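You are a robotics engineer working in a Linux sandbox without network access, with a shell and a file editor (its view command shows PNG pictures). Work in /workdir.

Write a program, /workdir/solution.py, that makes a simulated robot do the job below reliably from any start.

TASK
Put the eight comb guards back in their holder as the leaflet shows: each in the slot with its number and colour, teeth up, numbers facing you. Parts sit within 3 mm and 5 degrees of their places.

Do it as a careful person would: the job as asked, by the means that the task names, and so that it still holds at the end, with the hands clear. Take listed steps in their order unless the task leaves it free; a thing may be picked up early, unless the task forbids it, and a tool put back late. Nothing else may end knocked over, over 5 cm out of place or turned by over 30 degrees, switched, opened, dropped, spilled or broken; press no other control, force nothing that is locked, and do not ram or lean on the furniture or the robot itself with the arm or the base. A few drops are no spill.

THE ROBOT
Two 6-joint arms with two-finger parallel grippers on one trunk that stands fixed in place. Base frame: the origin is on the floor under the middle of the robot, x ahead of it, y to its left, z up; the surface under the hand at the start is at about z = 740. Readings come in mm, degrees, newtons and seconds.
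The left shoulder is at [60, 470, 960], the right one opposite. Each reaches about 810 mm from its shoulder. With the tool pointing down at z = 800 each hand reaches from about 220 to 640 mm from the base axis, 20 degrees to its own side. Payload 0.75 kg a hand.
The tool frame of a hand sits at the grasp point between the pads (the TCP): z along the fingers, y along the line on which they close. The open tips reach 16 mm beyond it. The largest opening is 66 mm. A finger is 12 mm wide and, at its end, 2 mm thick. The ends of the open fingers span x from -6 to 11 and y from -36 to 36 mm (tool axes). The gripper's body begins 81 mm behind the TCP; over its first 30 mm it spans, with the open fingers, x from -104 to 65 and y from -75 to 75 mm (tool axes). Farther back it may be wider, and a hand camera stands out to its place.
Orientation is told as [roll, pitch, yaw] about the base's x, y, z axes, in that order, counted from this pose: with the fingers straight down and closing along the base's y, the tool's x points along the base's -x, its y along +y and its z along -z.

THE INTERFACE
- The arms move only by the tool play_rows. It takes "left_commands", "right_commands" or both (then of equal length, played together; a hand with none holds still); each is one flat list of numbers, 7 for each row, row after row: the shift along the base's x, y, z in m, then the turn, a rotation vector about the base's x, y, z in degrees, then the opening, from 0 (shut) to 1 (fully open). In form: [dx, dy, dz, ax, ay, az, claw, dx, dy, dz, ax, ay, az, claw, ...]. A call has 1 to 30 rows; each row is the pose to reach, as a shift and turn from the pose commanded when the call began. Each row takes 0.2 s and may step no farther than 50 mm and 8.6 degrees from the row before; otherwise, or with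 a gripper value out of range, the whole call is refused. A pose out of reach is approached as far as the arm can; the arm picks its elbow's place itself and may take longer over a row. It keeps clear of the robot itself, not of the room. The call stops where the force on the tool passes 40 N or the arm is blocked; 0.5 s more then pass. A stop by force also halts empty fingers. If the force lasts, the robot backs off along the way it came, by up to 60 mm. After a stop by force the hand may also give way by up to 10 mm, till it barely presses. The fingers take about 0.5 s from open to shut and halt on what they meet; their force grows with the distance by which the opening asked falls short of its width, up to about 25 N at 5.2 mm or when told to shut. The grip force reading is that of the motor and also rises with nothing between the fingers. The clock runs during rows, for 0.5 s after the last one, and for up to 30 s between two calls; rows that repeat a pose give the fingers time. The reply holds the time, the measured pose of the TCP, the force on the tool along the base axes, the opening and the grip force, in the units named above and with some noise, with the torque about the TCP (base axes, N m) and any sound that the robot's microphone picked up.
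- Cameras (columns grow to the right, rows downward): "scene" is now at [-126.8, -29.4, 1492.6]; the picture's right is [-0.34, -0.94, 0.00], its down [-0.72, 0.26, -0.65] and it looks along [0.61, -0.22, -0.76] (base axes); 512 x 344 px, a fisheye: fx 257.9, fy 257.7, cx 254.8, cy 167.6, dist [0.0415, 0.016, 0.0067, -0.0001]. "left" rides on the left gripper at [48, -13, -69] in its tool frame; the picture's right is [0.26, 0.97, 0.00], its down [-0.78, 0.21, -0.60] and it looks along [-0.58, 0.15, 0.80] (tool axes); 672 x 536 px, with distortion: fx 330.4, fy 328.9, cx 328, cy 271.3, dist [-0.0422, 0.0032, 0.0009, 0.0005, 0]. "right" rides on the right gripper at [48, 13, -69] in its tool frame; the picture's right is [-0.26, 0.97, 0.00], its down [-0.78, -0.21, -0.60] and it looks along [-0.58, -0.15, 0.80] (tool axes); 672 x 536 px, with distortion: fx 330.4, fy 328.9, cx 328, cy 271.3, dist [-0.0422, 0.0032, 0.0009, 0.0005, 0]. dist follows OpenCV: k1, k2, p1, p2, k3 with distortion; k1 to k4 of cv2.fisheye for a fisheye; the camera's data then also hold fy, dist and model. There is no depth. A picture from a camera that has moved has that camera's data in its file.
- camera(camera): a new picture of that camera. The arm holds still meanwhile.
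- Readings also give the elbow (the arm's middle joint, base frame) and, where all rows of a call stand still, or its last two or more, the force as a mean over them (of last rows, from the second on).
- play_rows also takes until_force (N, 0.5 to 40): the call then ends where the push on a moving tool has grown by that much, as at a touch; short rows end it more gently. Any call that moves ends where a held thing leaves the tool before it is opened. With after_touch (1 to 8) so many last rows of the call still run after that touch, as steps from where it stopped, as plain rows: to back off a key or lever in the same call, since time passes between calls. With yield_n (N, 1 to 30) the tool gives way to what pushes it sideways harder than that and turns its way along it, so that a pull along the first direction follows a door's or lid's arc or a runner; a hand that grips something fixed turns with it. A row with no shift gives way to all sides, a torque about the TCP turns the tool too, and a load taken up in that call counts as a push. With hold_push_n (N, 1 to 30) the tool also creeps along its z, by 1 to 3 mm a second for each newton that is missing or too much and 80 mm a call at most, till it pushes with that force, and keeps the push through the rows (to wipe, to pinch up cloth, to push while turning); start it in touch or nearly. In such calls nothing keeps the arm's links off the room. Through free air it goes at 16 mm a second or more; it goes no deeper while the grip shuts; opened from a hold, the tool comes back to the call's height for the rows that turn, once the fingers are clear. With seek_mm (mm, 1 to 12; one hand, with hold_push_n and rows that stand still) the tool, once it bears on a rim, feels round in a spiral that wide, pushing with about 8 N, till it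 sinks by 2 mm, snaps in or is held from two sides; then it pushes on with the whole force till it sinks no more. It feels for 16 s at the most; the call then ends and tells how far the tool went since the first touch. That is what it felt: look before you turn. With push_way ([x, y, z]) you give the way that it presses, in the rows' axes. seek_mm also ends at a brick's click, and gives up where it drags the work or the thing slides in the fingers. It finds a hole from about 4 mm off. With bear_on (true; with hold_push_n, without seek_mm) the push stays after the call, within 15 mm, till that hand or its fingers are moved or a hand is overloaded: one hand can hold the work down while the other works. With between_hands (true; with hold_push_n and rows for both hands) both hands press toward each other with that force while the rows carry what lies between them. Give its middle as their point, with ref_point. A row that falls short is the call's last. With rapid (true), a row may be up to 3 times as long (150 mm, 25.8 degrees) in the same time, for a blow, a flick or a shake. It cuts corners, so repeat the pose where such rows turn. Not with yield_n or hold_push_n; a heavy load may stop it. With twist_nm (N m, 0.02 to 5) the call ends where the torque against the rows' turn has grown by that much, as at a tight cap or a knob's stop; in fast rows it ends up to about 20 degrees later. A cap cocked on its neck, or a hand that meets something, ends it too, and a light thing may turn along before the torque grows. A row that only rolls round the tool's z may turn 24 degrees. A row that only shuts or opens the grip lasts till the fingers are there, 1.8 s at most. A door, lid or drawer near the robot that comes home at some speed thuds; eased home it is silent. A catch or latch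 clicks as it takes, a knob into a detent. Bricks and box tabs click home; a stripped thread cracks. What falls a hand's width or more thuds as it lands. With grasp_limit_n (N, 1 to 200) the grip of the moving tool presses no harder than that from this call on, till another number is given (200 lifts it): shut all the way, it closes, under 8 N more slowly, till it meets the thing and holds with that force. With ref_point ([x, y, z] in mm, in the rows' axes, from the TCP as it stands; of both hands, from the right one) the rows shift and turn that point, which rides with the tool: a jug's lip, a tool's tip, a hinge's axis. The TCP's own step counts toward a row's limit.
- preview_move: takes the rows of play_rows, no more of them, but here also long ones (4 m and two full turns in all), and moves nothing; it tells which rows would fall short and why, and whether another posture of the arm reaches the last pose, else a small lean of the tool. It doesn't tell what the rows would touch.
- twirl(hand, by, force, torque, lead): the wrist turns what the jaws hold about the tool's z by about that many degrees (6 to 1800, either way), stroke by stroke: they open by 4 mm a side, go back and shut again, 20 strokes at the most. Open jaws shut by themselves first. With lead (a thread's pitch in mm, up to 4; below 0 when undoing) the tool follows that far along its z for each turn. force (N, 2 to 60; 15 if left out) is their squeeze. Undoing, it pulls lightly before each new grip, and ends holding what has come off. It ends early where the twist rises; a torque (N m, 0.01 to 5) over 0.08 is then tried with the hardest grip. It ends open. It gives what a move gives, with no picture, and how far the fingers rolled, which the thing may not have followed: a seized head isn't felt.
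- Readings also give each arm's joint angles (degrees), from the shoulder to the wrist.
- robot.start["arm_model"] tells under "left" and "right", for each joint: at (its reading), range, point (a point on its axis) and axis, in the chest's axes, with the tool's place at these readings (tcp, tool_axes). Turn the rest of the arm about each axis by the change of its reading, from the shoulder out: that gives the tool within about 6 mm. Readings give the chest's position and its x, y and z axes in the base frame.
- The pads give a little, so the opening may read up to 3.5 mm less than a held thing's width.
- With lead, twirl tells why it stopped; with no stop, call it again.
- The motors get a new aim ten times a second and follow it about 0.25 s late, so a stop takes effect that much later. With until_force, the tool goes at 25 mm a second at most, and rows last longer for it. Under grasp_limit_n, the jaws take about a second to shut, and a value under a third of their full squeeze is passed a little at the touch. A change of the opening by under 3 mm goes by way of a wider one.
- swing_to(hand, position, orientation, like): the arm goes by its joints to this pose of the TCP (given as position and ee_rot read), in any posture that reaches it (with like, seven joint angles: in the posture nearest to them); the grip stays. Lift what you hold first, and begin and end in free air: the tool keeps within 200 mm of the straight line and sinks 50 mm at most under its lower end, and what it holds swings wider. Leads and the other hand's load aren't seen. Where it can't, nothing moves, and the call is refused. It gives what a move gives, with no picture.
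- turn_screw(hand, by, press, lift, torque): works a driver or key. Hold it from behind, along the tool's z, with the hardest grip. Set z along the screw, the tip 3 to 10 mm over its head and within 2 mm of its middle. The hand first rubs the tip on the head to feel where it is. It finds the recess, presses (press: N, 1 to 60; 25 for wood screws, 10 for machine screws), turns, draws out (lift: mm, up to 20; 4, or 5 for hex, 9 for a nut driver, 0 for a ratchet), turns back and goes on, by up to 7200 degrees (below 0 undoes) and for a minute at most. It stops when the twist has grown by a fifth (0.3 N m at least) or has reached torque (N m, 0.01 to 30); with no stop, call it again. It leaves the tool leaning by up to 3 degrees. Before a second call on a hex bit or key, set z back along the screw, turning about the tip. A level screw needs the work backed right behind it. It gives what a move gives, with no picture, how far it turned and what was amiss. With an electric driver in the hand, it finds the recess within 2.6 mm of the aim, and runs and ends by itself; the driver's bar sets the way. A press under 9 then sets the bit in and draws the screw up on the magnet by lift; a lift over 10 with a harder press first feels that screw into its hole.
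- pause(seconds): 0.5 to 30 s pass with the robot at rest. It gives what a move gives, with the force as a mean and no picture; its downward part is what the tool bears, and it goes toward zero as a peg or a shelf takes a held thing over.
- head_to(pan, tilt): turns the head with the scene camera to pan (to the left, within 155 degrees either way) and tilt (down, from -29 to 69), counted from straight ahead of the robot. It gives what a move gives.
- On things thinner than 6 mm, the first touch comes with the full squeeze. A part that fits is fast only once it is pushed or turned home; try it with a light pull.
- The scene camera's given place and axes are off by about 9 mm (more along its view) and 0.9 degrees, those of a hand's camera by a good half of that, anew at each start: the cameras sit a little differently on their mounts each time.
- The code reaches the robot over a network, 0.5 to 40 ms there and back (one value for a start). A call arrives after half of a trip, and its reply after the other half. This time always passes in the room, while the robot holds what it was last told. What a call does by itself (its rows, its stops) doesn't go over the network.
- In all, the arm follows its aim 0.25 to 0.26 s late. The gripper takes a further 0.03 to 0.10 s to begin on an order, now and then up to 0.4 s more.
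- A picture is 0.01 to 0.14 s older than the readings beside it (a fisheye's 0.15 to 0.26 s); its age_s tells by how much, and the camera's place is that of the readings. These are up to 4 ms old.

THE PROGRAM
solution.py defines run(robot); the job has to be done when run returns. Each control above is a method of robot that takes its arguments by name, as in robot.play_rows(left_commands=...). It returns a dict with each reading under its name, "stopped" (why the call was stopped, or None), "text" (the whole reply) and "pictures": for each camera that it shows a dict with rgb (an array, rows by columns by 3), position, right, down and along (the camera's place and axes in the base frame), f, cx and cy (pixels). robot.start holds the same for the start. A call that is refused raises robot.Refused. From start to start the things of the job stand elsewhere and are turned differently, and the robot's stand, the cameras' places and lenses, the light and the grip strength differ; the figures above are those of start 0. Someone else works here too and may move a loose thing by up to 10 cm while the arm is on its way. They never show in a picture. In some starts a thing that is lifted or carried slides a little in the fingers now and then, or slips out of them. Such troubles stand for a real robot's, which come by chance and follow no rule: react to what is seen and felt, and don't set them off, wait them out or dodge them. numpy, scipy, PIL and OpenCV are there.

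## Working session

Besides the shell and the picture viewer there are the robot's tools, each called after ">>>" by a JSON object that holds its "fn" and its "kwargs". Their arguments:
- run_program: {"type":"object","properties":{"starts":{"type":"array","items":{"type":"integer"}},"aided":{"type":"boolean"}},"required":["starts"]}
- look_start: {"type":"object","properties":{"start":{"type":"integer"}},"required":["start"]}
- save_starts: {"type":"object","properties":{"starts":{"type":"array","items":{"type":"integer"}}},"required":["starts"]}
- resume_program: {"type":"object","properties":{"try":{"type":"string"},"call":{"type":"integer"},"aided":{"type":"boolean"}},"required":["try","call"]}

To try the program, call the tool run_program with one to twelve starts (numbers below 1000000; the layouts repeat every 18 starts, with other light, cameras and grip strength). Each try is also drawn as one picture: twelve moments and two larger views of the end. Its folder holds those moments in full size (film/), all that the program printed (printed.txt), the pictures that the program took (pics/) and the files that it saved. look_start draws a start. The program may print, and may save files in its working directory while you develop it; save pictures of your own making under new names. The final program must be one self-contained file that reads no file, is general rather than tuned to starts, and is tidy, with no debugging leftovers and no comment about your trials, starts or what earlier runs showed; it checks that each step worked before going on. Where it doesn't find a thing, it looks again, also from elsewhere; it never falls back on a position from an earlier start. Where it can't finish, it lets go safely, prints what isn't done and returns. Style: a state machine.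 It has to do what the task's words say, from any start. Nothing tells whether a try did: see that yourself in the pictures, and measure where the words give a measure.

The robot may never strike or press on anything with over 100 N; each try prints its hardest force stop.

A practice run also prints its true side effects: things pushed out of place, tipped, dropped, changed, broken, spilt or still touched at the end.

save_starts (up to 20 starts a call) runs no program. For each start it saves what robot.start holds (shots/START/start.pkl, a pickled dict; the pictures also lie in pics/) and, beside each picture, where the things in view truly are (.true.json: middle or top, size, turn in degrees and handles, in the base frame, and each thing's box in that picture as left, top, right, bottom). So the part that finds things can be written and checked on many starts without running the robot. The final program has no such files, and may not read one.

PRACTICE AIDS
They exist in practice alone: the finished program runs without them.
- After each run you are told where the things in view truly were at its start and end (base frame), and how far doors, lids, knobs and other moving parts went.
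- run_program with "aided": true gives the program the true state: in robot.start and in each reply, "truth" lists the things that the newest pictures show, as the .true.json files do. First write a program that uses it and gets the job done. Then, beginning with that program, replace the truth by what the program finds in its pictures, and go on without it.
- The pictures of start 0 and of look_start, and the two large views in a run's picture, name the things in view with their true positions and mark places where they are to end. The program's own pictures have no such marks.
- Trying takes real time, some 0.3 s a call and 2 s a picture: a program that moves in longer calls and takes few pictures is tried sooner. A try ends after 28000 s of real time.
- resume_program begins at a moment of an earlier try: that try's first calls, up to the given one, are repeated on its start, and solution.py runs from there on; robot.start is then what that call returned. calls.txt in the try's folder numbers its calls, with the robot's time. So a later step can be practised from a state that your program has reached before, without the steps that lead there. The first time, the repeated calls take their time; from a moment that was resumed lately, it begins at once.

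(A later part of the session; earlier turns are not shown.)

```bash
cd /workdir; cat src/e_arm.py src/f_room.py src/g_plan.py
```

```text
# ---------------------------------------------------------------- the arms

class Setback(Exception):
    """A step didn't go as planned."""


def joint_lag(side, joints):
    """How far gravity pulls each joint off its command, and how far friction makes it trail."""
    elbow, wrist, hand = levers(side, joints)
    sag = np.array([0, 0.29 + 1.46 * elbow[1] + 1.73 * wrist[1], 1.67 * wrist[2] - 0.09,
                    4.9 * hand[3], 3.1 * hand[4], 0])
    drag = np.array([0.16, 0.69 + 1.24 * elbow[1] + 0.71 * wrist[1], 1.57 * abs(wrist[2]), 0.17, 0.23, 0.17])
    return sag, drag


class Arm:
    """One arm. Its joints are what the motors read; its tool is where the hand truly is, as far as known."""

    def __init__(self, robot, name):
        self.robot, self.name, self.side = robot, name, SIDES[name]
        self.mount = nominal_mount(self.side)
        self.command = None
        self.claw = 1.0
        self.faults = np.zeros(len(FAULT_DOUBT))
        self.woods = np.array([(0.4, 0.25, 0.12)], np.float32)
        self.rest = joints_for(self.side, pose(DOWN, (250, 470 * self.side, 1050)))
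        self.parked = False
        self.read(robot.start)

    def read(self, reply):
        axes = Rotation.from_euler("xyz", reply[self.name + "_ee_rot"], degrees=True).as_matrix() @ DOWN
        self.joints = joints_for(self.side, pose(axes, reply[self.name + "_position"]))
        self.opening = reply[self.name + "_width"]

    @property
    def tool(self):
        return true_tool(self.side, self.joints, self.faults)

    def aim(self, tool):
        """The joint readings at which the hand truly has this pose."""
        wanted = tool
        for _ in range(4):
            joints = joints_for(self.side, wanted)
            wanted = tool @ inverse(true_tool(self.side, joints, self.faults)) @ tool_at(self.side, joints)
        return joints_for(self.side, wanted)

    def swing(self, joints):
        """Go through free air by the robot's own means; this also tells what pose is commanded."""
        tool = tool_at(self.side, joints)
        angles = Rotation.from_matrix(tool[:3, :3] @ DOWN).as_euler("xyz", degrees=True)
        reply = self.robot.swing_to(hand=self.name, position=tool[:3, 3].tolist(), orientation=angles.tolist(),
                                    like=np.insert(joints, 2, 0).tolist())
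        self.read(reply)
        self.command = joints

    def play(self, commands, claws=None):
        """Send joint commands as rows, with more rows where a step is too long."""
        rows, last = [], self.command
        for command, claw in zip(np.clip(commands, *STOPS), [self.claw] * len(commands) if claws is None else claws):
            count = 1
            while True:
                parts = np.linspace(last, command, count + 1)
                steps = gap(tool_at(self.side, parts[:-1]), tool_at(self.side, parts[1:]))
                if length(steps[:, :3]).max() < 8.3 and length(steps[:, 3:]).max() < 48:
                    break
                count += 1
            rows += [(part, claw) for part in parts[1:]]
            last = command
        for first in range(0, len(rows), 30):
            joints, claws = map(np.array, zip(*rows[first:first + 30]))
            start, tools = tool_at(self.side, self.command), tool_at(self.side, joints)
            flat = np.c_[(tools[:, :3, 3] - start[:3, 3]) / 1000, turn_of(tools[:, :3, :3] @ start[:3, :3].T), claws]
            reply = self.robot.play_rows(**{self.name + "_commands": flat.ravel().tolist()})
            self.read(reply)
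            self.command, self.claw = joints[-1], claws[-1]
            if reply["stopped"] or "out of reach" in reply["text"]:
                self.command = self.joints - joint_lag(self.side, self.joints)[0]
                raise Setback(f"the {self.name} arm didn't get there: {reply['stopped'] or 'out of reach'}")

    def follow(self, path):
        """Take the joints along the path, leading each by what it trails."""
        path = np.r_[[self.joints], path]
        steps = np.diff(path, axis=0)
        moving = np.abs(steps).sum(0) > 0.04
        commands, heading = [], np.zeros(6)
        for start, step in zip(path, steps):
            turned = np.where(np.abs(step) > 1e-3, np.sign(step), heading) * moving
            sag, drag = joint_lag(self.side, start + step)
            if (turned != heading)[1:3].any() or not commands:
                commands.append(start - sag + 0.9 * drag * turned)
            heading = turned
            commands.append(start + step - sag + drag * heading)
        self.parked = False
        self.play(commands + [commands[-1], path[-1] - sag])

    def go(self, *tools, step=10.0):
        """Move the hand on straight ways through these poses."""
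        way = [self.tool]
        for tool in tools:
            way += list(straight(way[-1], tool, step, max(2.0, step / 5)))
        self.follow(self.aim(np.array(way[1:])))

    def set_opening(self, opening, rows=1):
        claws = np.linspace(min(self.claw, self.opening / 66), opening / 66, rows + 1)[1:]
        self.play([self.command] * (rows + 1), np.r_[claws, claws[-1]].clip(0, 1))

    def look(self):
        tool = self.tool
        picture = Picture(self.robot.camera(camera=self.name)["pictures"][self.name], tool @ self.mount)
        picture.blank_fingers(tool, self.opening)
        if len(self.woods) < 6000:
            self.woods = np.r_[self.woods, table_colours(picture)]
        picture.wood = np.median(self.woods, 0)
        return picture


# ---------------------------------------------------------------- keeping clear

class Bodies:
    """Convex bodies that move together, with how far each extends in many directions."""

    def __init__(self, solids):
        count = np.arange(90)
        height, angle = 1 - (2 * count + 1) / 90, count * 2.39996
        spread = np.c_[np.sqrt(1 - height ** 2) * np.cos(angle), np.sqrt(1 - height ** 2) * np.sin(angle), height]
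        faces = np.concatenate([solid.planes[:, :3] for solid in solids])
        self.directions = unit(np.unique(np.r_[spread, faces].round(2), axis=0)).astype(np.float32)
        self.extents = np.array([(solid.corners @ self.directions.T).max(0) for solid in solids], np.float32)
        self.corners = np.concatenate([solid.corners for solid in solids])
        self.firsts = np.cumsum([0] + [len(solid.corners) for solid in solids[:-1]])

    def clearance(self, frames, obstacles, enough=60.0):
        """For each pose, how far at least the bodies stay from the obstacles, which are (solid, pose) pairs."""
        shape, frames = frames.shape[:-2], frames.reshape(-1, 4, 4)
        least, undo = np.full(len(frames), float(enough)), inverse(frames)
        low, high = self.corners.min(0), self.corners.max(0)
        for solid, place in obstacles:
            centre = solid.corners.mean(0)
            local = carry(undo, carry(place, centre[None]))[:, 0]
            near = np.flatnonzero(length(local - local.clip(low, high)) < least + length(solid.corners - centre).max())
            planes = (solid.planes @ inverse(place) @ frames[near]).astype(np.float32)
            heights = planes[..., :3] @ self.corners.T.astype(np.float32) + planes[..., 3:]
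            apart = np.minimum.reduceat(heights, self.firsts, -1).max(1)
            close = apart.min(1) < least[near]
            near, apart = near[close], apart[close]
            local = carry(undo[near] @ place, solid.corners).astype(np.float32)
            beyond = ((local @ self.directions.T).min(1)[:, None] - self.extents).max(2)
            least[near] = np.minimum(least[near], np.maximum(apart, beyond).min(1))
        return least.reshape(shape)


def finger_solids(opening):
    corners = np.array([(x, y, 16.7) for x in (-3, 9) for y in (-0.2, 2.2)]
                       + [(x, y, -45) for x in (-26, 27) for y in (6, 29)]) + opening / 2 * Y
    return [Solid(corners), Solid(corners * (1, -1, 1))]


def hand_solids(side, opening):
    lens = nominal_mount(side)[1, 3]
    return finger_solids(opening) + [
        block((-34, 34), (-opening / 2 - 32, opening / 2 + 32), (-62, -45)),
        block((-36, 34), (-76, 76), (-112, -60)),
        block((30, 68), (lens - 24, lens + 24), (-112, -60)),
        block((-106, 0), (-45, 45), (-150, -78)),
        block((-45, 45), (-45, 45), (-250, -110))]


@lru_cache(None)
def hand_bodies(side, opening):
    return Bodies(hand_solids(side, opening))


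@dataclass
class Room:
    """Where things are, as far as known; the free table top lies between the two y of sides."""
    holder: np.ndarray
    leaflet: np.ndarray
    sides: tuple
    guards: dict = field(default_factory=dict)
    seated: set = field(default_factory=set)

    @property
    def loose(self):
        return set(self.guards) - self.seated

    def slot(self, number):
        return self.holder @ slot(number)

    def has_room_at(self, point):
        behind, aside, _ = carry(inverse(self.leaflet), point[None])[0]
        return (190 < point[0] < 850 and self.sides[0] < point[1] < self.sides[1]
                and (behind < 0 or abs(aside) > LEAFLET[0, 1] + 10))

    def can_hold(self, number, place):
        """Whether a guard could be there without being inside something else."""
        others = self.furniture()[:1] + self.holder_parts()[:2] + self.guard_parts(set(self.guards) - {number})
        return Bodies(guard_solids(number)).clearance(place, others) > -7

    def furniture(self):
        right, left = self.sides
        solids = [TABLE_SOLID, *ROBOT_SOLIDS, block((0, 2000), (-2000, right), (0, 900)),
                  block((200, 2000), (left, 2000), (0, 150))]
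        return [(solid, shift(TABLE * Z)) for solid in solids] + [(LEAFLET_SOLID, self.leaflet)]

    def guard_parts(self, numbers):
        return [(solid, self.guards[number]) for number in numbers for solid in guard_solids(number)]

    def holder_parts(self):
        return [(solid, self.holder) for solid in HOLDER_SOLIDS]

    def things(self, without=()):
        return self.holder_parts() + self.guard_parts(set(self.guards) - set(without))

    def obstacles(self, without=()):
        return self.furniture() + self.things(without)


def joint_steps(start, end, degrees=5.0):
    """Joint angles from start (left out) to end, easing in and out."""
    count = int(np.abs(end - start).max() / degrees * 1.3) + 2
    parts = np.arange(1, count + 1) / count
    return start + np.outer(0.4 * parts + 0.3 * (1 - np.cos(np.pi * parts)), end - start)


def find_way(arm, goal, bodies, obstacles, keep_high):
    """Joint angles to pass on the way to the goal's, as direct as the obstacles allow.

    With keep_high the way also stays over the height of the guards, except at its ends.
    """
    def is_free(stops, margin, slack):
        path = np.concatenate([np.linspace(a, b, int(np.abs(a - b).max() / 1.5) + 2) for a, b in zip(stops, stops[1:])])
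        tools = true_tool(arm.side, path, arm.faults)
        gone = np.r_[0, np.cumsum(length(np.diff(tools[:, :3, 3], axis=0)))]
        for things, wanted, slope in [(obstacles, margin, 0.2)] + [([GUARD_LAYER], 8, 0.45)] * keep_high:
            clear = bodies.clearance(tools, things, wanted)
            needed = np.minimum(clear[0] + slope * np.maximum(gone - slack, 0),
                                clear[-1] + slope * np.maximum(gone[-1] - gone - slack, 0))
            if (clear - needed.clip(max=wanted)).min() < -1.5:
                return False
        return True

    def above(joints, lift, back):
        tool = true_tool(arm.side, joints, arm.faults)
        inward = unit((shoulder(arm.side) - tool[:3, 3]) * (1, 1, 0))
        return np.clip(arm.aim(shift(lift * Z + back * inward) @ tool), *STOPS)

    def ways():
        yield [goal]
        for lift in (25, 50, 80, 120, 170, 230):
            for back in (0, 40, 100):
                first, middle, last = (above(joints, lift, back) for joints in (start, (start + goal) / 2, goal))
                yield from ([middle, goal], [first, goal], [last, goal], [first, last, goal],
                            [first, above((first + last) / 2, lift / 2, back), last, goal])

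    start = arm.joints
    for margin, slack in ((22, 0), (14, 40), (8, 90)):
        for stops in ways():
            if is_free([start] + stops, margin, slack):
                return stops
    raise Setback(f"there is no free way for the {arm.name} arm")


# ---------------------------------------------------------------- planning

PINCH = np.array([3.0, 0, 13])
WIDE, SNUG, NARROW = 62, 50, 43
HOVER, LIFT, ELBOW_ROOM = 55.0, 22.0, 5.0
REGRASP, BLOCKED, NEVER = 1.0, 3.0, 1000.0
SPOTS = on_table(*(values.ravel() for values in np.meshgrid(
    np.arange(260, 430, 50), np.arange(-400, 401, 80), np.arange(0, 360, 20))))


@dataclass
class Grasp:
    """The tool's pose in the guard's frame, the opening on the way in and when shut, and what speaks against it."""
    hold: np.ndarray
    opening: int
    width: float
    flaw: float = 0.0


@dataclass
class Move:
    """Take a guard with this arm and grasp to the target, which is its slot or a spot on the table."""
    number: int
    arm: Arm
    grasp: Grasp
    target: np.ndarray
    to_slot: bool
    cost: float


def leans(side):
    """Poses within the play of a slot, leaning more and more toward the arm to spare it some reach."""
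    angles = np.array([0.0, 2, 4, 6])
    return pose(about(Z, -side * angles / 4) @ about(X, -side * angles), np.radians(angles)[:, None] * (0, -6 * side, FOOT[1]))


@lru_cache(None)
def grasps(number):
    """Ways to pinch a guard: across its width, or across its thickness near one end."""
    top, teeth = height_of(number), guard_solids(number)[1]
    back_at = lambda z: next(x for x in np.arange(25, 0, -0.25) if teeth.distance(np.array([x, 0, z])) <= 0)
    around, slanting = np.r_[np.arange(-180, 180, 10), 55, 65], np.arange(25, 71, 2.5)
    points = [(38, -1, 0), (30, 0, 0.05), (19, 0, 0.15)] + [(45, -1, 0.15)] * (top > 58)
    kinds = [(about(Y, -around), (x, 0, z), WIDE, 2 * FOOT[1], flaw + 0.25 * ramp(top - z, 24, 12)) for z, x, flaw in points]
    for way, x in ((1, -2), (-1, min(back_at(top - 9.5) - 4, 4))):
        kinds += [(about(Z, skew) @ about(Y, -way * slanting), (x, 0, top - 9.5), WIDE, 2 * FOOT[1], 0.4 + abs(skew) / 10)
                  for skew in (0, -8, 8)]
        kinds += [(about(Y, -way * around[around > 20]), (-4.5 * way, 0, z), WIDE, 2 * FOOT[1], 0.3) for z in (14, 23)]
        kinds.append((about(X, around) @ about(Z, 90), (0, -14 * way, 14), NARROW, 2 * FOOT[0], 0.5))
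        kinds += [(about(X, way * slanting) @ about(Z, 90), (back_at(z + 6) / 2 - 3, -14 * way, z), NARROW, back_at(z + 6) + 6, 1.0)
                  for z in (36, top - 12)]
    found, guard = [], [(solid, np.eye(4)) for solid in guard_solids(number)]
    for axes, point, opening, width, flaw in kinds:
        holds = pose(np.r_[axes @ DOWN, axes @ DOWN @ about(Z, 180)], point) @ shift(-PINCH)
        fits = ((hand_bodies(1, opening).clearance(holds, guard) > 5)
                & (hand_bodies(1, width).clearance(holds, guard) > -1.7))
        found += [Grasp(hold, opening, width, flaw) for hold in holds[fits]]
        found += [Grasp(hold, SNUG, width, flaw + 1) for hold in holds[fits] if opening == WIDE and flaw < 0.5]
    return found


def holds_of(some):
    return np.array([grasp.hold for grasp in some]).reshape(-1, 4, 4)


def stations(tools):
    """Where the hand is while it grips at these poses, before it goes in and when it has lifted."""
    return np.stack([tools, tools @ shift(-HOVER * Z), shift(LIFT * Z) @ tools])


class Planner:
    """Chooses moves by their cost; a loose guard in the way counts as one more thing to move."""

    def __init__(self, room, arms):
        self.room, self.arms = room, arms
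        self.shunned = []

    def effort(self, arm, number, tools, opening, blocked=BLOCKED, rough=False, lowest=3.5):
        """The cost of gripping or letting go of a guard with the hand at these poses."""
        cost = np.full(tools.shape[:-2], NEVER)
        able = tools[..., 2, 2] < -0.05
        able[able] = leeway(joints_for(arm.side, tools[able])) > (10 if rough else -20)
        way = stations(tools[able])
        joints = joints_for(arm.side, way) if rough else arm.aim(way)
        margin = np.where(np.abs(joints - joints[0]).max((0, 2)) < 50, leeway(joints).min(0), -1)
        kept = margin > (10 if rough else 0)
        able[able] = kept
        way, hand = way[:2, kept], hand_bodies(arm.side, opening)
        least, plenty = (0.5, 6) if opening == SNUG else (2.5, 12)
        seated = self.room.guard_parts(self.room.seated - {number})
        fixed = hand.clearance(way, self.room.furniture()[1:] + self.room.holder_parts() + seated, plenty).min(0)
        table = hand.clearance(way[0], self.room.furniture()[:1], 16)
        total = (0.8 * ramp(margin[kept], 22, 0) ** 2 + ramp(fixed, plenty, 0) ** 2 + 0.6 * ramp(table, 16, 0) ** 2
                 + NEVER * ((fixed < least) | (table < lowest)))
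        for other in self.room.loose - {number} if blocked else ():
            clear = hand.clearance(way, self.room.guard_parts([other]), 20).min(0)
            total += np.where(clear < ELBOW_ROOM, blocked, ramp(clear, 20, 0))
        for other, tool in self.shunned:
            apart = length(way[0, :, :3, 3] - tool[:3, 3]) + length(way[0, :, :3, :3] - tool[:3, :3]).max(1) * 100
            total += 1.2 * ramp(apart, 50, 10) * (other is arm)
        cost[able] = total
        return cost

    def picking(self, arm, number, blocked=BLOCKED):
        """The cost of each grasp of a guard where it is."""
        every = grasps(number)
        cost, openings = np.array([grasp.flaw for grasp in every]), np.array([grasp.opening for grasp in every])
        for opening in (WIDE, SNUG, NARROW):
            tools = self.room.guards[number] @ holds_of(every)[openings == opening]
            cost[openings == opening] += self.effort(arm, number, tools, opening, blocked)
        return cost

    def inserting(self, arm, number, some, blocked=BLOCKED):
        """The cost of putting a guard into its slot with each lean and grasp; the camera has to see the slot."""
        holds = holds_of(some)
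        suited = np.array([grasp.opening != NARROW for grasp in some]) & (holds[:, 2, 0] < -0.4) & (holds[:, 0, 2] > 0.4)
        cost = np.full((4, len(some)), NEVER)
        tools = self.room.slot(number) @ leans(arm.side)[:, None] @ holds[suited]
        cost[:, suited] = self.effort(arm, number, tools, SNUG, blocked) + 0.12 * np.arange(4)[:, None]
        return cost

    def free_spots(self, number, rest):
        spots = SPOTS[[self.room.has_room_at(spot[:3, 3]) for spot in SPOTS]] @ rest
        others = self.room.things(without=[number])
        return spots[Bodies(guard_solids(number)).clearance(spots, others, 35) >= 35]

    def remaining(self, number, spots):
        """For each spot where a guard may stand, the cost of getting it from there into its slot."""
        every, options = grasps(number), []
        flaws = np.array([grasp.flaw for grasp in every])
        for arm in self.arms:
            direct = self.inserting(arm, number, every).min(0) + flaws
            useful = (flaws == flaws.min()) | (direct < min(direct.min() + 0.6, NEVER))
            options.append((self.effort(arm, number, spots @ holds_of(every)[useful, None], WIDE, rough=True), direct[useful]))
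        left = np.full(len(spots), NEVER)
        for _ in range(2):
            left = np.min([(there + np.minimum(direct, (there + left).min(1) + REGRASP)[:, None]).min(0)
                           for there, direct in options], 0)
        return left

    def standing_up(self, number, places, spots, left):
        """For each place where a guard may lie, the cost of standing it on one of the spots, with what is left from there."""
        costs = [np.full(len(places), NEVER)]
        for arm, opening in product(self.arms, (WIDE, NARROW)):
            some = [grasp for grasp in grasps(number) if grasp.opening == opening
                    and max(grasp.hold[2, 2], (places[:1] @ grasp.hold)[:, 2, 2].sum()) < -0.45]
            holds, flaws = holds_of(some)[:, None], np.array([grasp.flaw for grasp in some])
            onward = (self.effort(arm, number, spots @ holds, opening, rough=True) + left).min(1, initial=NEVER) + flaws
            costs += list(self.effort(arm, number, places @ holds, opening, rough=True) + onward[:, None])
        return np.min(costs, 0)

    def out_of_the_way(self, number, spots, move):
        """The cost of leaving a guard at each spot while others go into the holder, first by this move."""
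        x, y, _ = carry(inverse(self.room.holder), spots[:, :3, 3]).T
        cost = 2 * BLOCKED * ((x > -220) & (np.abs(y) < 230)) + 0.8 * (np.abs(y) < 170)
        for other in self.room.loose - {number}:
            cost = cost + ramp(length(spots[:, :2, 3] - middle_of(self.room.guards[other])[:2]), 170, 60)
        hands = [(solid, place @ move.grasp.hold @ shift(-back * Z)) for solid in hand_solids(move.arm.side, WIDE)
                 for place in (self.room.guards[move.number], move.target) for back in (0, HOVER)]
        return cost + 2 * BLOCKED * (Bodies(guard_solids(number)).clearance(spots, hands, 20) < 20)

    def to_slot(self, number, arm, some, costs, blocked=BLOCKED):
        """The cheapest move straight into the slot with one of these grasps, whose costs so far are given."""
        total = costs + self.inserting(arm, number, some, blocked)
        lean, best = np.unravel_index(total.argmin(), total.shape)
        return Move(number, arm, some[best], self.room.slot(number) @ leans(arm.side)[lean], True, total.min())

    def to_spot(self, number, options, waiting, spots, left):
        """The cheapest move to one of the spots by one of the options, which are (cost, arm, grasp)."""
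        left = left + 0.0003 * length(spots[:, :3, 3] - self.room.guards[number][:3, 3])
        if waiting is not None:
            left = left.clip(0, 20) + self.out_of_the_way(number, spots, waiting)
        best = Move(number, None, None, None, False, NEVER)
        for cost, arm, grasp in sorted(options, key=lambda option: option[0]):
            hopeful = np.flatnonzero(cost + left < best.cost)
            total = cost + left[hopeful] + self.effort(arm, number, spots[hopeful] @ grasp.hold, grasp.opening, NEVER, rough=True)
            if total.min(initial=NEVER) < best.cost:
                best = Move(number, arm, grasp, spots[hopeful[total.argmin()]], False, total.min())
        return best

    def to_table(self, number, options, waiting):
        """The cheapest move that leaves a guard on the table: upright, or else lying so that it can be stood up."""
        upright, *lying = rests(number)
        spots = self.free_spots(number, upright)
        left = self.remaining(number, spots) + REGRASP
        best = self.to_spot(number, options, waiting, spots, left)
        for rest in lying:
            if any(best.cost > cost + left.min(initial=NEVER) + 3 * REGRASP for cost, _, _ in options):
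                places = self.free_spots(number, rest)[::5]
                onward = self.standing_up(number, places, spots[::5], left[::5]) + REGRASP
                best = min(best, self.to_spot(number, options, waiting, places, onward), key=lambda move: move.cost)
        return best

    def put_away(self, move, waiting):
        """The cheapest move that leaves the guard of this move, which is in the hand, on the table."""
        return self.to_table(move.number, [(0, move.arm, move.grasp)], waiting)

    def move_for(self, number, waiting):
        """The cheapest move of this guard: toward its slot, or out of the way of a waiting move."""
        every = grasps(number)
        costs = [self.picking(arm, number) for arm in self.arms]
        moves = [self.to_slot(number, arm, every, cost) for arm, cost in zip(self.arms, costs) if waiting is None]
        if all(move.cost > np.min(costs) + REGRASP for move in moves):
            moves.append(self.to_table(number, [(cost, arm, grasp) for arm, some in zip(self.arms, costs)
                                                for cost, grasp in zip(some, every) if cost < NEVER], waiting))
        return min(moves, key=lambda move: move.cost)

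    def move_held(self, move, waiting):
        """The move to go on with, now that it is known how the guard sits in the hand."""
        number, arm, grasp = move.number, move.arm, move.grasp
        if move.to_slot:
            best = self.to_slot(number, arm, [grasp], 0, NEVER)
        else:
            cost = self.effort(arm, number, (move.target @ grasp.hold)[None], grasp.opening, NEVER, lowest=0)[0]
            best = replace(move, cost=cost if cost < 1.2 else NEVER)
        return best if best.cost < NEVER else self.put_away(move, waiting)

    def in_the_way(self, move):
        """The loose guards that the hand would touch in this move."""
        hand = hand_bodies(move.arm.side, move.grasp.opening)
        way = stations(np.stack([self.room.guards[move.number], move.target]) @ move.grasp.hold)[:2]
        return [other for other in sorted(self.room.loose - {move.number}, key=LEAFLET_ORDER.index)
                if hand.clearance(way, self.room.guard_parts([other]), ELBOW_ROOM).min() < ELBOW_ROOM]

    def shut_in(self, move):
        """The loose guards that would be hard to get at once this move has filled its slot."""
        room = self.room
        later = Planner(replace(room, guards={**room.guards, move.number: move.target}, seated=room.seated | {move.number}),
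                        self.arms)
        ease = lambda planner, other: min(planner.picking(arm, other, blocked=0).min() for arm in self.arms)
        return [other for other in room.loose - {move.number}
                if length(room.guards[other][:3, 3] - move.target[:3, 3]) < 280 and ease(later, other) > ease(self, other) + 0.7]

    def next_move(self, number, waiting=None, chain=()):
        """The next move toward getting this guard into its slot, and the move that it clears the way for."""
        move = self.move_for(number, waiting)
        if move.cost >= NEVER:
            return None, None
        first = self.in_the_way(move) + (self.shut_in(move) if move.to_slot else [])
        for other in first:
            if other not in chain and len(chain) < 3:
                found = self.next_move(other, move, chain + (number,))
                if found[0] is not None:
                    return found
        return (None, None) if self.in_the_way(move) else (move, waiting)
```

```bash
cd /workdir; sed -n 1,300p src/h_job.py
```

```text
# ---------------------------------------------------------------- the job

MOST_MOVES = 9
ASIDES = 0, 0.6, -0.6, 1.2, -1.2


class Job:
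    """The state machine. Each state is a method that returns the next state, or None at the end."""

    def __init__(self, robot):
        self.robot = robot
        self.arms = [Arm(robot, name) for name in SIDES]
        self.chance = np.random.default_rng(0)
        self.room = self.planner = self.scene_camera = self.last_scene = None
        self.move = self.waiting = self.goal = self.guard_seen = self.holder_seen = None
        self.holding = False
        self.catches = 0
        self.hints = {number: [] for number in LEAFLET_ORDER}
        self.guesses = {number: [] for number in LEAFLET_ORDER}
        self.handled = set()
        self.moves = dict.fromkeys(LEAFLET_ORDER, 0)
        self.searches = dict.fromkeys(LEAFLET_ORDER, 0)
        self.setbacks = self.inspections = 0

    def run(self):
        state = self.find_holder
        while state is not None:
            try:
                state = state()
            except (Setback, self.robot.Refused) as trouble:
                print(f"{state.__name__}: {trouble}")
                self.setbacks += 1
                state = None if self.setbacks > 50 else self.recover if self.setbacks < 40 else self.finish
        undone = [NAMES[number] for number in LEAFLET_ORDER if self.room is None or number not in self.room.seated]
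        print("Not in the holder: " + ", ".join(undone) if undone else "All eight guards are in the holder.")

    # ---- states

    def find_holder(self):
        for arm in self.arms:
            arm.swing(arm.rest)
            arm.parked = True
        for pan, tilt in ((0, 50), (-15, 50), (15, 50), (0, 40), (0, 60)):
            self.robot.head_to(pan=pan, tilt=tilt)
            picture = self.scene()
            (holder, holder_score), (leaflet, leaflet_score) = find_fixtures(picture)
            if min(holder_score, leaflet_score) > 0.8:
                self.room, self.scene_camera = Room(holder, leaflet, free_width(picture, holder)), picture.camera
                self.planner = Planner(self.room, self.arms)
                return self.calibrate
        print("The holder and its leaflet are not to be seen.")
        return None

    def calibrate(self):
        """Learn how each camera sits on its hand and how each arm's readings are off, by looking at the holder."""
        sightings, views = [], []
        for arm in self.arms:
            self.learn_mount(arm)
            for _ in range(3):
                for joints in self.holder_views(arm):
                    self.travel(arm, joints)
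                    picture = arm.look()
                    fit = sight_holder(picture, self.room.holder)
                    if fit.share > LIKELY:
                        sightings.append((arm.side, arm.joints, inverse(arm.tool) @ fit.pose))
                        views.append((picture, inverse(fit.pose) @ picture.camera))
                sightings = self.learn_faults(sightings)
                if sum(side == arm.side for side, _, _ in sightings) >= 5:
                    break
            else:
                print(f"The {arm.name} hand can't make out the holder.")
                return self.finish
        for picture, camera in views:
            picture.camera = self.room.holder @ camera
        self.room.leaflet = sight_leaflet([picture for picture, _ in views], self.room.leaflet)
        return self.overview

    def overview(self):
        """With the arms out of the way, see whether the loose guards are still where they were."""
        self.park_all()
        picture = self.scene()
        for number in self.room.loose - self.handled:
            if has_changed(self.last_scene, picture, guard_hull(number), self.room.guards[number]):
                self.forget(number)
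        self.last_scene, self.handled = picture, set()
        for number in self.missing():
            self.hints[number] += patches(picture, number, self.room)[:3]
        return self.search if self.missing() else self.choose

    def search(self):
        """Look closely wherever a missing guard was or its colour was seen, and then all over the table."""
        right, left = self.room.sides
        sweep = [np.array([x, y, TABLE]) for y in np.linspace(left - 160, right + 160, 5) for x in (340, 600)]
        sweep.sort(key=lambda point: -length(point - self.room.leaflet[:3, 3]))
        followed = []
        while self.missing():
            leads = self.leads(followed)
            if leads and len(followed) < 30:
                followed.append(leads[0])
                self.examine(*leads[0])
            elif sweep:
                self.notice(self.look_at(sweep.pop(), 290))
            else:
                for number in self.missing():
                    self.searches[number] += 1
                    self.hints[number] = []
                return self.overview
        return self.choose

    def choose(self):
        """Plan the next move for the first guard, in the leaflet's order, that isn't in its slot."""
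        for number in LEAFLET_ORDER:
            if number in self.room.loose and self.moves[number] < MOST_MOVES:
                self.move, self.waiting = self.planner.next_move(number)
                if self.move is None:
                    self.move, self.waiting = Planner(replace(self.room, seated=set()), self.arms).next_move(number)
                if self.move is not None and self.moves[self.move.number] < MOST_MOVES:
                    self.moves[self.move.number] += 1
                    return self.approach
                self.moves[number] += MOST_MOVES // 2 + 1
                self.forget(number)
                return self.overview
        return self.inspect

    def approach(self):
        """Bring the open hand near the guard, and see that the guard is still there."""
        number, arm, grasp = self.move.number, self.move.arm, self.move.grasp
        expected = self.room.guards[number]
        self.goal = arm, expected @ grasp.hold
        self.travel(arm, self.lookout(arm, expected @ grasp.hold))
        arm.set_opening(grasp.opening)
        self.guard_seen = place = self.sight_guard(arm.look(), number, expected)
        if max(unlike(place, expected)) > 9:
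            return self.choose
        arm.go(place @ grasp.hold @ shift(-HOVER * Z), place @ grasp.hold @ shift(-22 * Z))
        return self.grip

    def grip(self):
        number, arm, grasp = self.move.number, self.move.arm, self.move.grasp
        place = self.sight_guard(arm.look(), number, self.guard_seen)
        if max(unlike(place, self.guard_seen)) > 9:
            raise Setback(f"the {NAMES[number]} guard has moved")
        arm.go(place @ grasp.hold @ shift(-14 * Z), place @ grasp.hold, step=2.5)
        self.move.grasp = replace(grasp, hold=inverse(place) @ arm.tool)
        arm.set_opening(0, rows=3)
        if abs(arm.opening + 1 - grasp.width) > 6:
            self.forget(number)
            raise Setback(f"the fingers missed the {NAMES[number]} guard")
        self.holding, self.catches = True, 0
        self.handled.add(number)
        self.room.seated.discard(number)
        arm.go(shift(LIFT * Z) @ arm.tool, step=5)
        self.check_hold()
        return self.carry

    def carry(self):
        move = self.take_up(self.planner.move_held(self.move, self.waiting))
        tool = move.target @ move.grasp.hold
        self.goal = move.arm, tool
        tool = shift((RIM + 8) * Z) @ tool @ shift(-30 * Z) if move.to_slot else shift(LIFT * Z) @ tool
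        self.travel(move.arm, move.arm.aim(tool))
        if self.check_hold()[1]:
            return self.carry
        self.holder_seen = self.room.holder
        return self.line_up if move.to_slot else self.set_down

    def set_down(self):
        move, arm = self.move, self.move.arm
        arm.go(shift(6 * Z) @ move.target @ move.grasp.hold, step=5)
        if self.check_hold()[1]:
            arm.go(shift(LIFT * Z) @ arm.tool)
            return self.carry
        for depth in (2, 5):
            tool = shift(-depth * Z) @ move.target @ move.grasp.hold
            arm.go(tool, step=2)
            if arm.tool[2, 3] > tool[2, 3] + 1.5:
                break
        return self.release

    def line_up(self):
        """Hold the guard just over its slot and correct by sight."""
        for _ in range(3):
            error, slid = self.hold_over_slot(RIM + 4, ASIDES[self.catches])
            if slid:
                return self.back_out
            if (np.abs(error) < (1.5, 1.5, 1.2, 0.9, 1.6, 4)).all():
                break
        return self.lower

    def lower(self):
        """Lower the guard to its seat by sight, unless it catches on the rim."""
        goal, halts = RIM - 6, 0
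        for _ in range(4):
            error, slid = self.hold_over_slot(goal, ASIDES[self.catches] * (goal > 0))
            height = goal + error[5]
            halts += height > RIM - 1.5
            if slid or halts > 1 or length(error[:3]) > 3.5:
                return self.back_out
            if height < 2.5:
                break
            if height < RIM - 1.5:
                goal = 0 if goal > 0 else max(goal - height / 2, -4)
        return self.release if height < RIM - 4 else self.back_out

    def back_out(self):
        """Lift the guard clear of the slot, to try again a little to the side or with another grasp."""
        move, arm = self.move, self.move.arm
        self.catches += 1
        lifted = shift(max(RIM + 8 - self.height_in_slot(), 0) * Z) @ arm.tool
        arm.go(lifted, lifted @ shift(-30 * Z), step=5)
        if self.catches < len(ASIDES):
            return self.carry
        self.take_up(self.planner.put_away(move, self.waiting))
        raise Setback(f"the {NAMES[move.number]} guard won't go into its slot")

    def release(self):
        """Let go, draw back and see how the guard stands."""
        move, arm = self.move, self.move.arm
        place = arm.tool @ inverse(move.grasp.hold)
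        self.holding, self.goal = False, None
        self.room.guards[move.number] = self.room.slot(move.number) if move.to_slot else settled(move.number, place)
        arm.set_opening(SNUG if move.to_slot else move.grasp.opening, rows=4)
        arm.go(shift(Z) @ arm.tool @ shift(-HOVER * Z), step=6)
        picture = arm.look()
        if move.to_slot:
            self.check_seat(picture, move.number)
        else:
            self.sight_guard(picture, move.number, self.room.guards[move.number])
        return self.overview

    def recover(self):
        """Get the hands into free air after a setback, and go on from what is there."""
        if self.room is None:
            return self.find_holder
        if self.goal is not None:
            self.planner.shunned.append(self.goal)
            self.goal = None
        for arm in self.arms:
            if not arm.parked:
                self.withdraw(arm)
        if self.holding:
            self.check_hold()
            return self.carry
        return self.overview if all(arm.faults.any() for arm in self.arms) else self.calibrate

    def inspect(self):
        """Look the filled holder over once more."""
        self.inspections += 1
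        for side in SIDES.values():
            numbers = [number for number in self.room.seated if slot(number)[1, 3] * side > 0]
            if numbers:
                picture = self.look_at(carry(self.room.holder, np.array([(10, 60 * side, 55)]))[0], 200,
                                       facing=self.room.holder[:3, 0])
                for number in numbers:
                    self.check_seat(picture, number, glance=True)
        undone = [number for number in set(LEAFLET_ORDER) - self.room.seated
                  if self.moves[number] < MOST_MOVES and self.searches[number] < 2]
        return self.overview if undone and self.inspections < 4 else self.finish

    def finish(self):
        if self.holding:
            self.let_go()
        self.park_all()

    # ---- moving

    def take_up(self, move):
        """Go on with this move of the held guard, or let go of the guard if the move can't be made."""
        if move.cost >= NEVER:
            self.let_go()
            raise Setback(f"there is no place for the {NAMES[move.number]} guard as it is held")
        self.move = move
        return move

    def travel(self, arm, joints):
        """Take this arm to these joint angles; only one arm is out at a time."""
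        for other in self.arms:
            if other is not arm:
                self.park(other)
        self.steer(arm, joints)

    def steer(self, arm, joints):
        solids, without = hand_solids(arm.side, arm.opening), []
        carrying = self.holding and arm is self.move.arm
        if carrying:
            without = [self.move.number]
            solids += [Solid(carry(inverse(self.move.grasp.hold), part.corners)) for part in guard_solids(self.move.number)]
        stops = [arm.joints] + find_way(arm, joints, Bodies(solids), self.room.obstacles(without), keep_high=not carrying)
        arm.follow(np.concatenate([joint_steps(start, end) for start, end in zip(stops, stops[1:])]))

    def park(self, arm):
        if not arm.parked:
            self.steer(arm, arm.rest)
            arm.swing(arm.rest)
            arm.parked = True

    def park_all(self):
        for arm in self.arms:
```

```bash
cd /workdir; sed -n 300,600p src/h_job.py; cat dev/log.py dev/drop.py dev/rec.py
```

```text
        for arm in self.arms:
            self.park(arm)

    def withdraw(self, arm):
        """Back the hand out of whatever it is near, lift it, and take up the robot's commanded pose again."""
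        carrying = self.holding and arm is self.move.arm
        if carrying and arm.opening < self.move.grasp.width - 7:
            self.lose_hold()
        elif not carrying and arm.tool[2, 3] < TABLE + 110:
            arm.set_opening(max(arm.opening + 4, NARROW if self.move is None else self.move.grasp.opening), rows=2)
            arm.go(arm.tool @ shift(-25 * Z))
        arm.go(shift(np.clip(TABLE + (110 if self.holding else 140) - arm.tool[2, 3], 1, None) * Z) @ arm.tool)
        arm.swing(np.clip(arm.joints, *STOPS))

    def let_go(self):
        """Lower the held guard onto whatever is under it and open the hand."""
        move, arm = self.move, self.move.arm
        solids = hand_solids(arm.side, arm.opening)
        solids += [Solid(carry(inverse(move.grasp.hold), part.corners)) for part in guard_solids(move.number)]
        way = shift(np.outer(np.arange(0, 300, 2), -Z)) @ arm.tool
        arm.go(way[(Bodies(solids).clearance(way, self.room.obstacles([move.number])) < 1).argmax()], step=5)
        self.lose_hold()
        arm.set_opening(move.grasp.opening, rows=4)
        self.withdraw(arm)

    def lookout(self, arm, tool):
        """Joint angles on the way to this grip from which the guard is in view, with the hand still high."""
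        tools = np.array([shift(up * Z) @ tool @ shift(-back * Z) for up in (0, 20, 40, 60) for back in (HOVER, 75, 100)])
        hand, joints = hand_bodies(arm.side, WIDE), arm.aim(tools)
        good = ((leeway(joints) > 0) & (np.abs(joints - joints[0]).max(1) < 50) & (hand.clearance(tools, [GUARD_LAYER]) > 3)
                & (hand.clearance(tools, self.room.obstacles(), 12) >= 12))
        return joints[good.argmax()]

    def hold_over_slot(self, height, aside):
        """Bring the guard to this height over its seat; gives how far it is seen to be off, and whether it slid."""
        move, arm = self.move, self.move.arm
        seat = shift((aside, 0, height)) @ inverse(self.room.holder) @ move.target
        arm.go(self.holder_seen @ seat @ move.grasp.hold, step=4)
        picture, slid = self.check_hold()
        place = arm.tool @ inverse(move.grasp.hold)
        self.holder_seen = self.sight_holder_near(picture, {**self.room.guards, move.number: place})
        return gap(self.holder_seen @ seat, place), slid

    def height_in_slot(self):
        return (self.move.arm.tool @ inverse(self.move.grasp.hold))[2, 3] - self.move.target[2, 3]

    # ---- looking

    def scene(self):
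        self.robot.pause(seconds=0.5)
        picture = Picture(self.robot.camera(camera="scene")["pictures"]["scene"], self.scene_camera)
        picture.wood = np.median(np.r_[table_colours(picture), self.arms[0].woods[:1]], 0)
        return picture

    def learn_mount(self, arm):
        best = 0
        for x, y in ((330, 300), (300, 200), (380, 380)):
            self.travel(arm, joints_for(arm.side, pose(about(Y, 20) @ DOWN, (x, y * arm.side, 950))))
            shots = []
            for opening in (40, 66):
                arm.set_opening(opening)
                picture = arm.look()
                picture.clear[:] = 1
                shots.append((picture, arm.opening))
            mount, quality = calibrate_mount(arm.side, shots)
            if quality > best:
                arm.mount, best = mount, quality
            if best > 0.8:
                break

    def holder_views(self, arm):
        """Seven postures, as unlike as may be, from which the hand sees the holder."""
        count = 2500
        heading, lean, roll, back = self.chance.uniform((0, 0, 0, 130), (360, 60, 360, 260), (count, 4)).T
        tools = pose(about(Z, heading) @ about(Y, -lean) @ about(Z, roll) @ DOWN, self.room.holder[:3, 3] + 20 * Z)
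        tools = tools @ shift(-18 * X - np.outer(back, Z))
        joints = joints_for(arm.side, tools)
        able = (leeway(joints) > 8) & (joints[:, 2] > 36) & (np.abs(joints[:, 5]) < 130)
        joints = joints[able][hand_bodies(arm.side, 66).clearance(tools[able], self.room.obstacles() + [GUARD_LAYER]) > 38]
        if len(joints) < 7:
            raise Setback(f"the {arm.name} hand can't get near the holder")
        spread = joints * (4, 4, 3, 1, 2, 0.3)
        chosen = [length(spread - np.median(spread, 0)).argmin()]
        while len(chosen) < 7:
            chosen.append(length(spread[:, None] - spread[chosen]).min(1).argmax())
        return sorted(joints[chosen], key=lambda angles: angles[5])

    def learn_faults(self, sightings):
        """Bring the arms, the holder and the scene camera into agreement; gives the sightings that agree."""
        while len(sightings) >= 3:
            holder, faults, misses = solve_faults(self.room.holder, sightings)
            if misses.max() < 6:
                change = holder @ inverse(self.room.holder)
                self.room.holder, self.room.leaflet = holder, change @ self.room.leaflet
                self.scene_camera = change @ self.scene_camera
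                for arm in self.arms:
                    arm.faults = faults[arm.side]
                break
            del sightings[misses.argmax()]
        return sightings

    def look_at(self, point, distance, facing=None, avoid=()):
        """A hand's picture of this point, if possible along the facing direction and not from the avoided ones."""
        heading, lean, roll, scale = self.chance.uniform((0, 10, 0, 0.85), (360, 50, 360, 1.25), (1500, 4)).T
        cameras = pose(about(Z, heading) @ about(Y, -lean) @ about(Z, roll) @ DOWN, point) @ shift(np.outer(-distance * scale, Z))
        rays = cameras[:, :3, 2]
        cost = scale + ramp(lean, 32, 0) + sum(ramp(angle_between(rays, ray), 45, 0) for ray in avoid)
        if facing is not None:
            cost = cost + 2 * ramp(np.abs(rays @ facing), 0.55, 0)
        for solid, place in self.room.holder_parts() + [(LEAFLET_SOLID, self.room.leaflet)]:
            local = carry(inverse(place), np.r_[[point], cameras[:, :3, 3]])
            cost = cost + 2 * solid.hides(local[0], local[1:], 0)
        views = []
        for arm in self.arms:
            tools = cameras @ inverse(arm.mount)
            joints = joints_for(arm.side, tools)
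            able = np.flatnonzero((leeway(joints) > 6) & (joints[:, 2] > 36))
            able = able[hand_bodies(arm.side, 66).clearance(tools[able], self.room.obstacles() + [GUARD_LAYER], 20) >= 20]
            total = cost + np.abs(joints - arm.joints).max(1) / 150 + 0.4 * ramp(leeway(joints), 20, 5) + 0.2 * arm.parked
            views += [(total[index], arm, tools[index]) for index in able]
        if not views:
            return None
        _, arm, tool = min(views, key=lambda view: view[0])
        self.travel(arm, arm.aim(tool))
        if arm.opening < SNUG:
            arm.set_opening(66)
        return arm.look()

    def missing(self):
        return [number for number in LEAFLET_ORDER if number not in self.room.guards and self.searches[number] < 2]

    def forget(self, number):
        if number in self.room.guards:
            self.hints[number] = 2 * [middle_of(self.room.guards.pop(number))]
        self.room.seated.discard(number)

    def leads(self, followed):
        """The guards' numbers and the points at which to look for them, the most hopeful first."""
        def doubt(lead):
            number, point = lead
            return self.is_explained(point), number == WHITE, -sum(length(point - other) < 40 for other in self.hints[number])

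        return sorted([(number, point) for number in self.missing() for point in self.hints[number]
                       if not any(other == number and length(point - done) < 35 for other, done in followed)], key=doubt)

    def is_explained(self, point):
        return any(length(point - middle_of(place)) < 45 for place in self.room.guards.values())

    def spotter(self, picture, number):
        return Spotter(picture, number, self.room.things(without=[number]))

    def accept(self, number, place):
        self.room.guards[number], self.hints[number], self.guesses[number] = settled(number, place), [], []

    def fits_at(self, picture, number, point):
        """The best fit of a resting guard near this point, and how much better it is than any that is turned otherwise."""
        spotter = self.spotter(picture, number)
        fits = spotter.search(point, rests(number)[:1])
        if fits[0].share < SURE:
            fits = sorted(fits + spotter.search(point, rests(number)[1:]), key=lambda fit: -fit.share)
        return fits[0], fits[0].share - max((fit.share for fit in fits if unlike(fit.pose, fits[0].pose)[0] > 25), default=0)

    def believes(self, picture, number, fit, lead=0.0):
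        """Accept a fit that is plain, or a likely one that agrees with one from another direction."""
        if (fit.share < LIKELY or fit.seen < 150 or not self.room.can_hold(number, fit.pose)
                or not self.spotter(picture, number).has_its_colour(fit.pose)):
            return False
        ray = middle_of(fit.pose) - picture.camera[:3, 3]
        agreed = any(angle_between(ray, other_ray) > 20 and max(unlike(fit.pose, other)) < 8
                     for other, other_ray in self.guesses[number])
        self.guesses[number].append((fit.pose, ray))
        if agreed or (fit.share > SURE and lead > 0.08):
            self.accept(number, fit.pose)
        return number in self.room.guards

    def notice(self, picture, but=None):
        """Take note of missing guards in a hand's picture: of those that are plain to see, and of hints."""
        for number in self.missing() if picture is not None else ():
            points = patches(picture, number, self.room)[:2]
            self.hints[number] += [point for point in points if length(point - picture.camera[:3, 3]) < 480]
            for point in points if number != but else ():
                if (length(point - picture.camera[:3, 3]) < 270 and picture.shows(picture.project(point[None]), 60)[0]
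                        and not self.is_explained(point) and self.believes(picture, number, *self.fits_at(picture, number, point))):
                    break

    def examine(self, number, point):
        """Look at this point from up to four sides till the guard's pose is plain."""
        rays, facing = [], None
        for _ in range(4):
            picture = self.look_at(point, 185, facing, rays)
            if picture is None:
                return
            rays.append(picture.camera[:3, 2])
            self.notice(picture, but=number)
            near = [other for other in patches(picture, number, self.room) if length(other - point) < 70]
            if not near and number != WHITE and len(rays) == 1:
                return
            point = near[0] if near else point
            if length(point - self.room.slot(number)[:3, 3]) < 70 and self.check_seat(picture, number):
                return
            fit, lead = self.fits_at(picture, number, point)
            if self.believes(picture, number, fit, lead) or (fit.share < FAINT and (not near or self.is_explained(point))):
                return
            if fit.share < SURE - 0.1 and near and len(rays) > 1:
                leaning = self.spotter(picture, number).search_anyhow(point, [place for place, _ in self.guesses[number]])
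                if self.believes(picture, number, leaning, lead=leaning.share - fit.share):
                    return
            facing = fit.pose[:3, 0] if abs(fit.pose[2, 0]) < 0.5 and fit.share > LIKELY else None

    def sight_guard(self, picture, number, expected):
        """The pose of a guard that the hand is near; if it isn't there, that is a setback."""
        spotter = self.spotter(picture, number)
        level = any(angle_between(expected[2, :3], rest[2, :3]) < 4 for rest in rests(number))
        fit = spotter.either_way_round(spotter.track(expected, Z, (-16, -8, 0, 8, 16), level), level)
        if not spotter.bears_out(fit):
            self.forget(number)
            self.notice(picture)
            raise Setback(f"the {NAMES[number]} guard isn't where it was")
        self.accept(number, fit.pose)
        return fit.pose

    def sight_holder_near(self, picture, guards):
        """The holder's pose as this picture shows it, which differs from the known one by the arm's error."""
        blockers = [(solid, place) for number, place in guards.items() for solid in guard_solids(number)]
        fit = fit_shape(picture, holder_shape(), self.room.holder, (7, 5, 3, 2, 2), (0.5, 1.5), blockers, level=True)
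        return fit.pose if fit.share > FAINT / 2 else self.room.holder

    def lose_hold(self):
        move = self.move
        self.room.guards[move.number] = move.arm.tool @ inverse(move.grasp.hold)
        self.forget(move.number)
        self.hints[move.number][0][2] = TABLE + 15
        self.holding, self.goal = False, None

    def check_hold(self):
        """See how the guard sits in the fingers; gives the picture and whether it has slid."""
        move, arm = self.move, self.move.arm
        if arm.opening < move.grasp.width - 7:
            self.lose_hold()
            raise Setback(f"the {NAMES[move.number]} guard has slipped out")
        picture, expected = arm.look(), arm.tool @ inverse(move.grasp.hold)
        spotter = self.spotter(picture, move.number)
        fit = spotter.track(expected, arm.tool[:3, 1], (-40, -30, -20, -12, -6, 0, 6, 12, 20, 30, 40), play=8)
        if fit.share < FAINT:
            return picture, False
        move.grasp = replace(move.grasp, hold=inverse(fit.pose) @ arm.tool)
        return picture, max(unlike(fit.pose, expected)) > 4

    def check_seat(self, picture, number, glance=False):
        """Whether the guard is seen to stand in its slot; at a glance, only a plain fault counts."""
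        if picture is None:
            return True
        seat = self.sight_holder_near(picture, {**self.room.guards, number: self.room.slot(number)}) @ slot(number)
        spotter = self.spotter(picture, number)
        fit = spotter.either_way_round(spotter.track(seat, seat[:3, 1], (-30, -20, -10, 0, 10, 20, 30), enough=LIKELY))
        degrees, mm = unlike(fit.pose, seat)
        in_place = degrees < 4 and mm < 2.8 and spotter.bears_out(fit)
        if in_place or (glance and fit.share < SURE and spotter.has_its_colour(seat)):
            self.room.guards[number] = self.room.slot(number)
            self.room.seated.add(number)
            return True
        self.forget(number)
        self.believes(picture, number, fit, lead=1)
        return False


def run(robot):
    Job(robot).run()
# ---- dev tracing
def _d(m):
    if m is None or m.grasp is None: return str(m)
    h=m.grasp.hold; p=carry(h,PINCH[None])[0]; w=m.grasp.opening!=NARROW
    return '%s %s %s%d@%d%s o%d >%s'%(NAMES[m.number],m.arm.name,'W' if w else 'T',round(np.degrees(np.arctan2(h[0 if w else 1,2],-h[2,2]))),round(p[2]),'u' if h[2,0]<0 else 'o',m.grasp.opening,'SLOT' if m.to_slot else '(%d,%d%s)'%(*m.target[:2,3],'' if m.target[2,2]>.9 else 'lie'))+' [%.1f]'%m.cost
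_T=open('trace.txt','w'); _R=[None]
def tr(*a): print('%3d'%_R[0].n,*a,file=_T,flush=True)
def _wrap(cls,name,after):
    f=getattr(cls,name)
    def g(s,*a,**k):
        t=_tm.process_time()
        try: r=f(s,*a,**k)
        except Exception as e:
            if cls is Job and not a: tr('!!',name,repr(e))
            raise
        after(s,a,k,r,_tm.process_time()-t); return r
    g.__name__=name; setattr(cls,name,g)
_f1=lambda v:' '.join('%.1f'%x for x in v)
for _n in 'find_holder calibrate overview search approach grip carry set_down line_up lower back_out release recover inspect'.split():
    _wrap(Job,_n,lambda s,a,k,r,t,n=_n:(tr(n,'->',r and r.__name__,'%.0fs'%t,_d(s.move) if n=='carry' else ('open %.1f'%s.move.arm.opening if n=='grip' else ('dz %.1f'%s.height_in_slot() if n=='set_down' else ''))),note('state',name=n,n=_R[0].n,room=s.room and dict(H=s.room.holder,L=s.room.leaflet,sides=s.room.sides,G=dict(s.room.guards),seated=set(s.room.seated)))))
_wrap(Job,'choose',lambda s,a,k,r,t:tr('== choose',r.__name__,_d(s.move),'*' if s.waiting else '','%.0fs'%t))
def _trk(s,a,k,r,t):
    tr('   track',s.picture.n,NAMES[s.number],'%.2f/%d'%(r.share,r.seen),_f1(gap(a[0]@shift(MIDDLE),r.pose@shift(MIDDLE))),'%.1fs'%t); note('fit',n=s.picture.n,what=s.number,pose=r.pose,expected=a[0],share=r.share,blockers=[(b.corners,p) for b,p in s.blockers],wood=s.picture.wood)
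_wrap(Spotter,'track',_trk)
_wrap(Spotter,'search_anyhow',lambda s,a,k,r,t:tr('   anyhow',s.picture.n,NAMES[s.number],'%.2f'%r.share,_f1(middle_of(r.pose)),_f1(r.pose[2,:3]),'%.0fs'%t))
def _fa(s,a,k,r,t):
    tr('   fits_at',a[0].n,NAMES[a[1]],'%.2f lead %.2f'%(r[0].share,r[1]),_f1(middle_of(r[0].pose)),'up',_f1(r[0].pose[2,:3]),'%.1fs'%t); note('fit',n=a[0].n,what=a[1],pose=r[0].pose,share=r[0].share,wood=a[0].wood)
_wrap(Job,'fits_at',_fa)
_wrap(Job,'hold_over_slot',lambda s,a,k,r,t:tr('  over',a,_f1(r[0]),r[1],'q',_f1(s.move.arm.joints[1:3])))
_wrap(Job,'check_seat',lambda s,a,k,r,t:tr('  seat',NAMES[a[1]],r))
_wrap(Job,'believes',lambda s,a,k,r,t:r and tr('  found',NAMES[a[1]]))
_wrap(Job,'forget',lambda s,a,k,r,t:tr('  forget',NAMES[a[0]]))
_wrap(Job,'learn_faults',lambda s,a,k,r,t:tr('  faults',len(r),_f1(s.room.holder[:2,3])))
_fs=fit_shape
def fit_shape(picture,shape,place,*a,**k):
    r=_fs(picture,shape,place,*a,**k)
    if shape is holder_shape() and k.get('level'):
        tr('   holder',picture.n,'%.2f/%d'%(r.share,r.seen),_f1(gap(place,r.pose))); note('hfit',n=picture.n,pose=r.pose)
    return r
def run(robot):
    robot=Rec(robot); _R[0]=robot
    try: Job(robot).run()
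    finally: dump(); print('cpu %.0f'%_tm.process_time())
# ---- dev: let a guard fall on purpose, and shift the belief of where one stands
_steer=Job.steer; _S=dict(rng=None,left=4,moves=1)
def _rng(job):
    if _S['rng'] is None: _S['rng']=np.random.default_rng(int(abs(job.robot.start['left_contact_force'][0])*1000+job.robot.start['pictures']['scene']['f']*100))
    return _S['rng']
def _steer2(s,arm,joints):
    g=_rng(s)
    if s.holding and arm is s.move.arm and _S['left'] and g.random()<.35:
        _S['left']-=1; follow=arm.follow
        def cut(path):
            del arm.follow
            follow(path[:max(1,int(len(path)*g.uniform(.05,1.1)))])
            tr('!! DROP',NAMES[s.move.number],_f1(middle_of(arm.tool@inverse(s.move.grasp.hold))))
            arm.set_opening(arm.opening+14,rows=2); arm.set_opening(0,rows=3)
            raise Setback('the held thing left the tool')
        arm.follow=cut
    _steer(s,arm,joints)
Job.steer=_steer2
_choose=Job.choose
def _choose2(s):
    g=_rng(s)
    if _S['moves'] and s.room.loose and g.random()<.2:
        n=[k for k in LEAFLET_ORDER if k in s.room.loose][0]
        for _ in range(30):
            a=g.uniform(0,7); p=shift(g.uniform(15,100)*np.array([np.cos(a),np.sin(a),0]))@turned(s.room.guards[n],Z,g.uniform(-40,40))
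            if Bodies(guard_solids(n)).clearance(p,s.room.obstacles([n])[1:])>15:
                tr('!! SHIFT',NAMES[n],_f1(middle_of(s.room.guards[n])),'>',_f1(middle_of(p))); s.room.guards[n]=p; _S['moves']-=1; break
    return _choose(s)
_choose2.__name__='choose'; Job.choose=_choose2

# ---- dev recorder
import pickle as _pk, time as _tm
LOG=[]
np.set_printoptions(precision=2,suppress=True,linewidth=170)
class Rec:
    def __init__(s,robot): s._r=robot; s.start=robot.start; s.Refused=robot.Refused; s.n=0; s.truth={}; s._tr(robot.start)
    def _tr(s,r):
        for t in r.get('truth') or []: s.truth[t['name']]=t
    def __getattr__(s,name):
        def f(**k):
            r=getattr(s._r,name)(**k); s.n+=1; s._tr(r)
            e={a:b for a,b in r.items() if a!='pictures'}; e['pictures']={c:{a:b for a,b in p.items() if a!='rgb'} for c,p in r['pictures'].items()}
            LOG.append(dict(kind=name,n=s.n,args=k,r=e)); return r
        return f
def note(kind,**k): LOG.append(dict(kind=kind,**k))
def dump(): _pk.dump(LOG,open('log.pkl','wb'))
_look=Arm.look
def _look2(s):
    p=_look(s); p.n=s.robot.n
    note('look',n=p.n,hand=s.name,joints=s.joints.copy(),opening=s.opening,mount=s.mount,tool=s.tool,faults=s.faults.copy()); return p
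Arm.look=_look2
def truth_pose(t):
    n=NAMES.index(t['name'].split()[0])
    return on_table(*t['centre'][:2],t['yaw']+90)@shift((-(max(7,.3+3.16*n)-7)/2,0,0))
```

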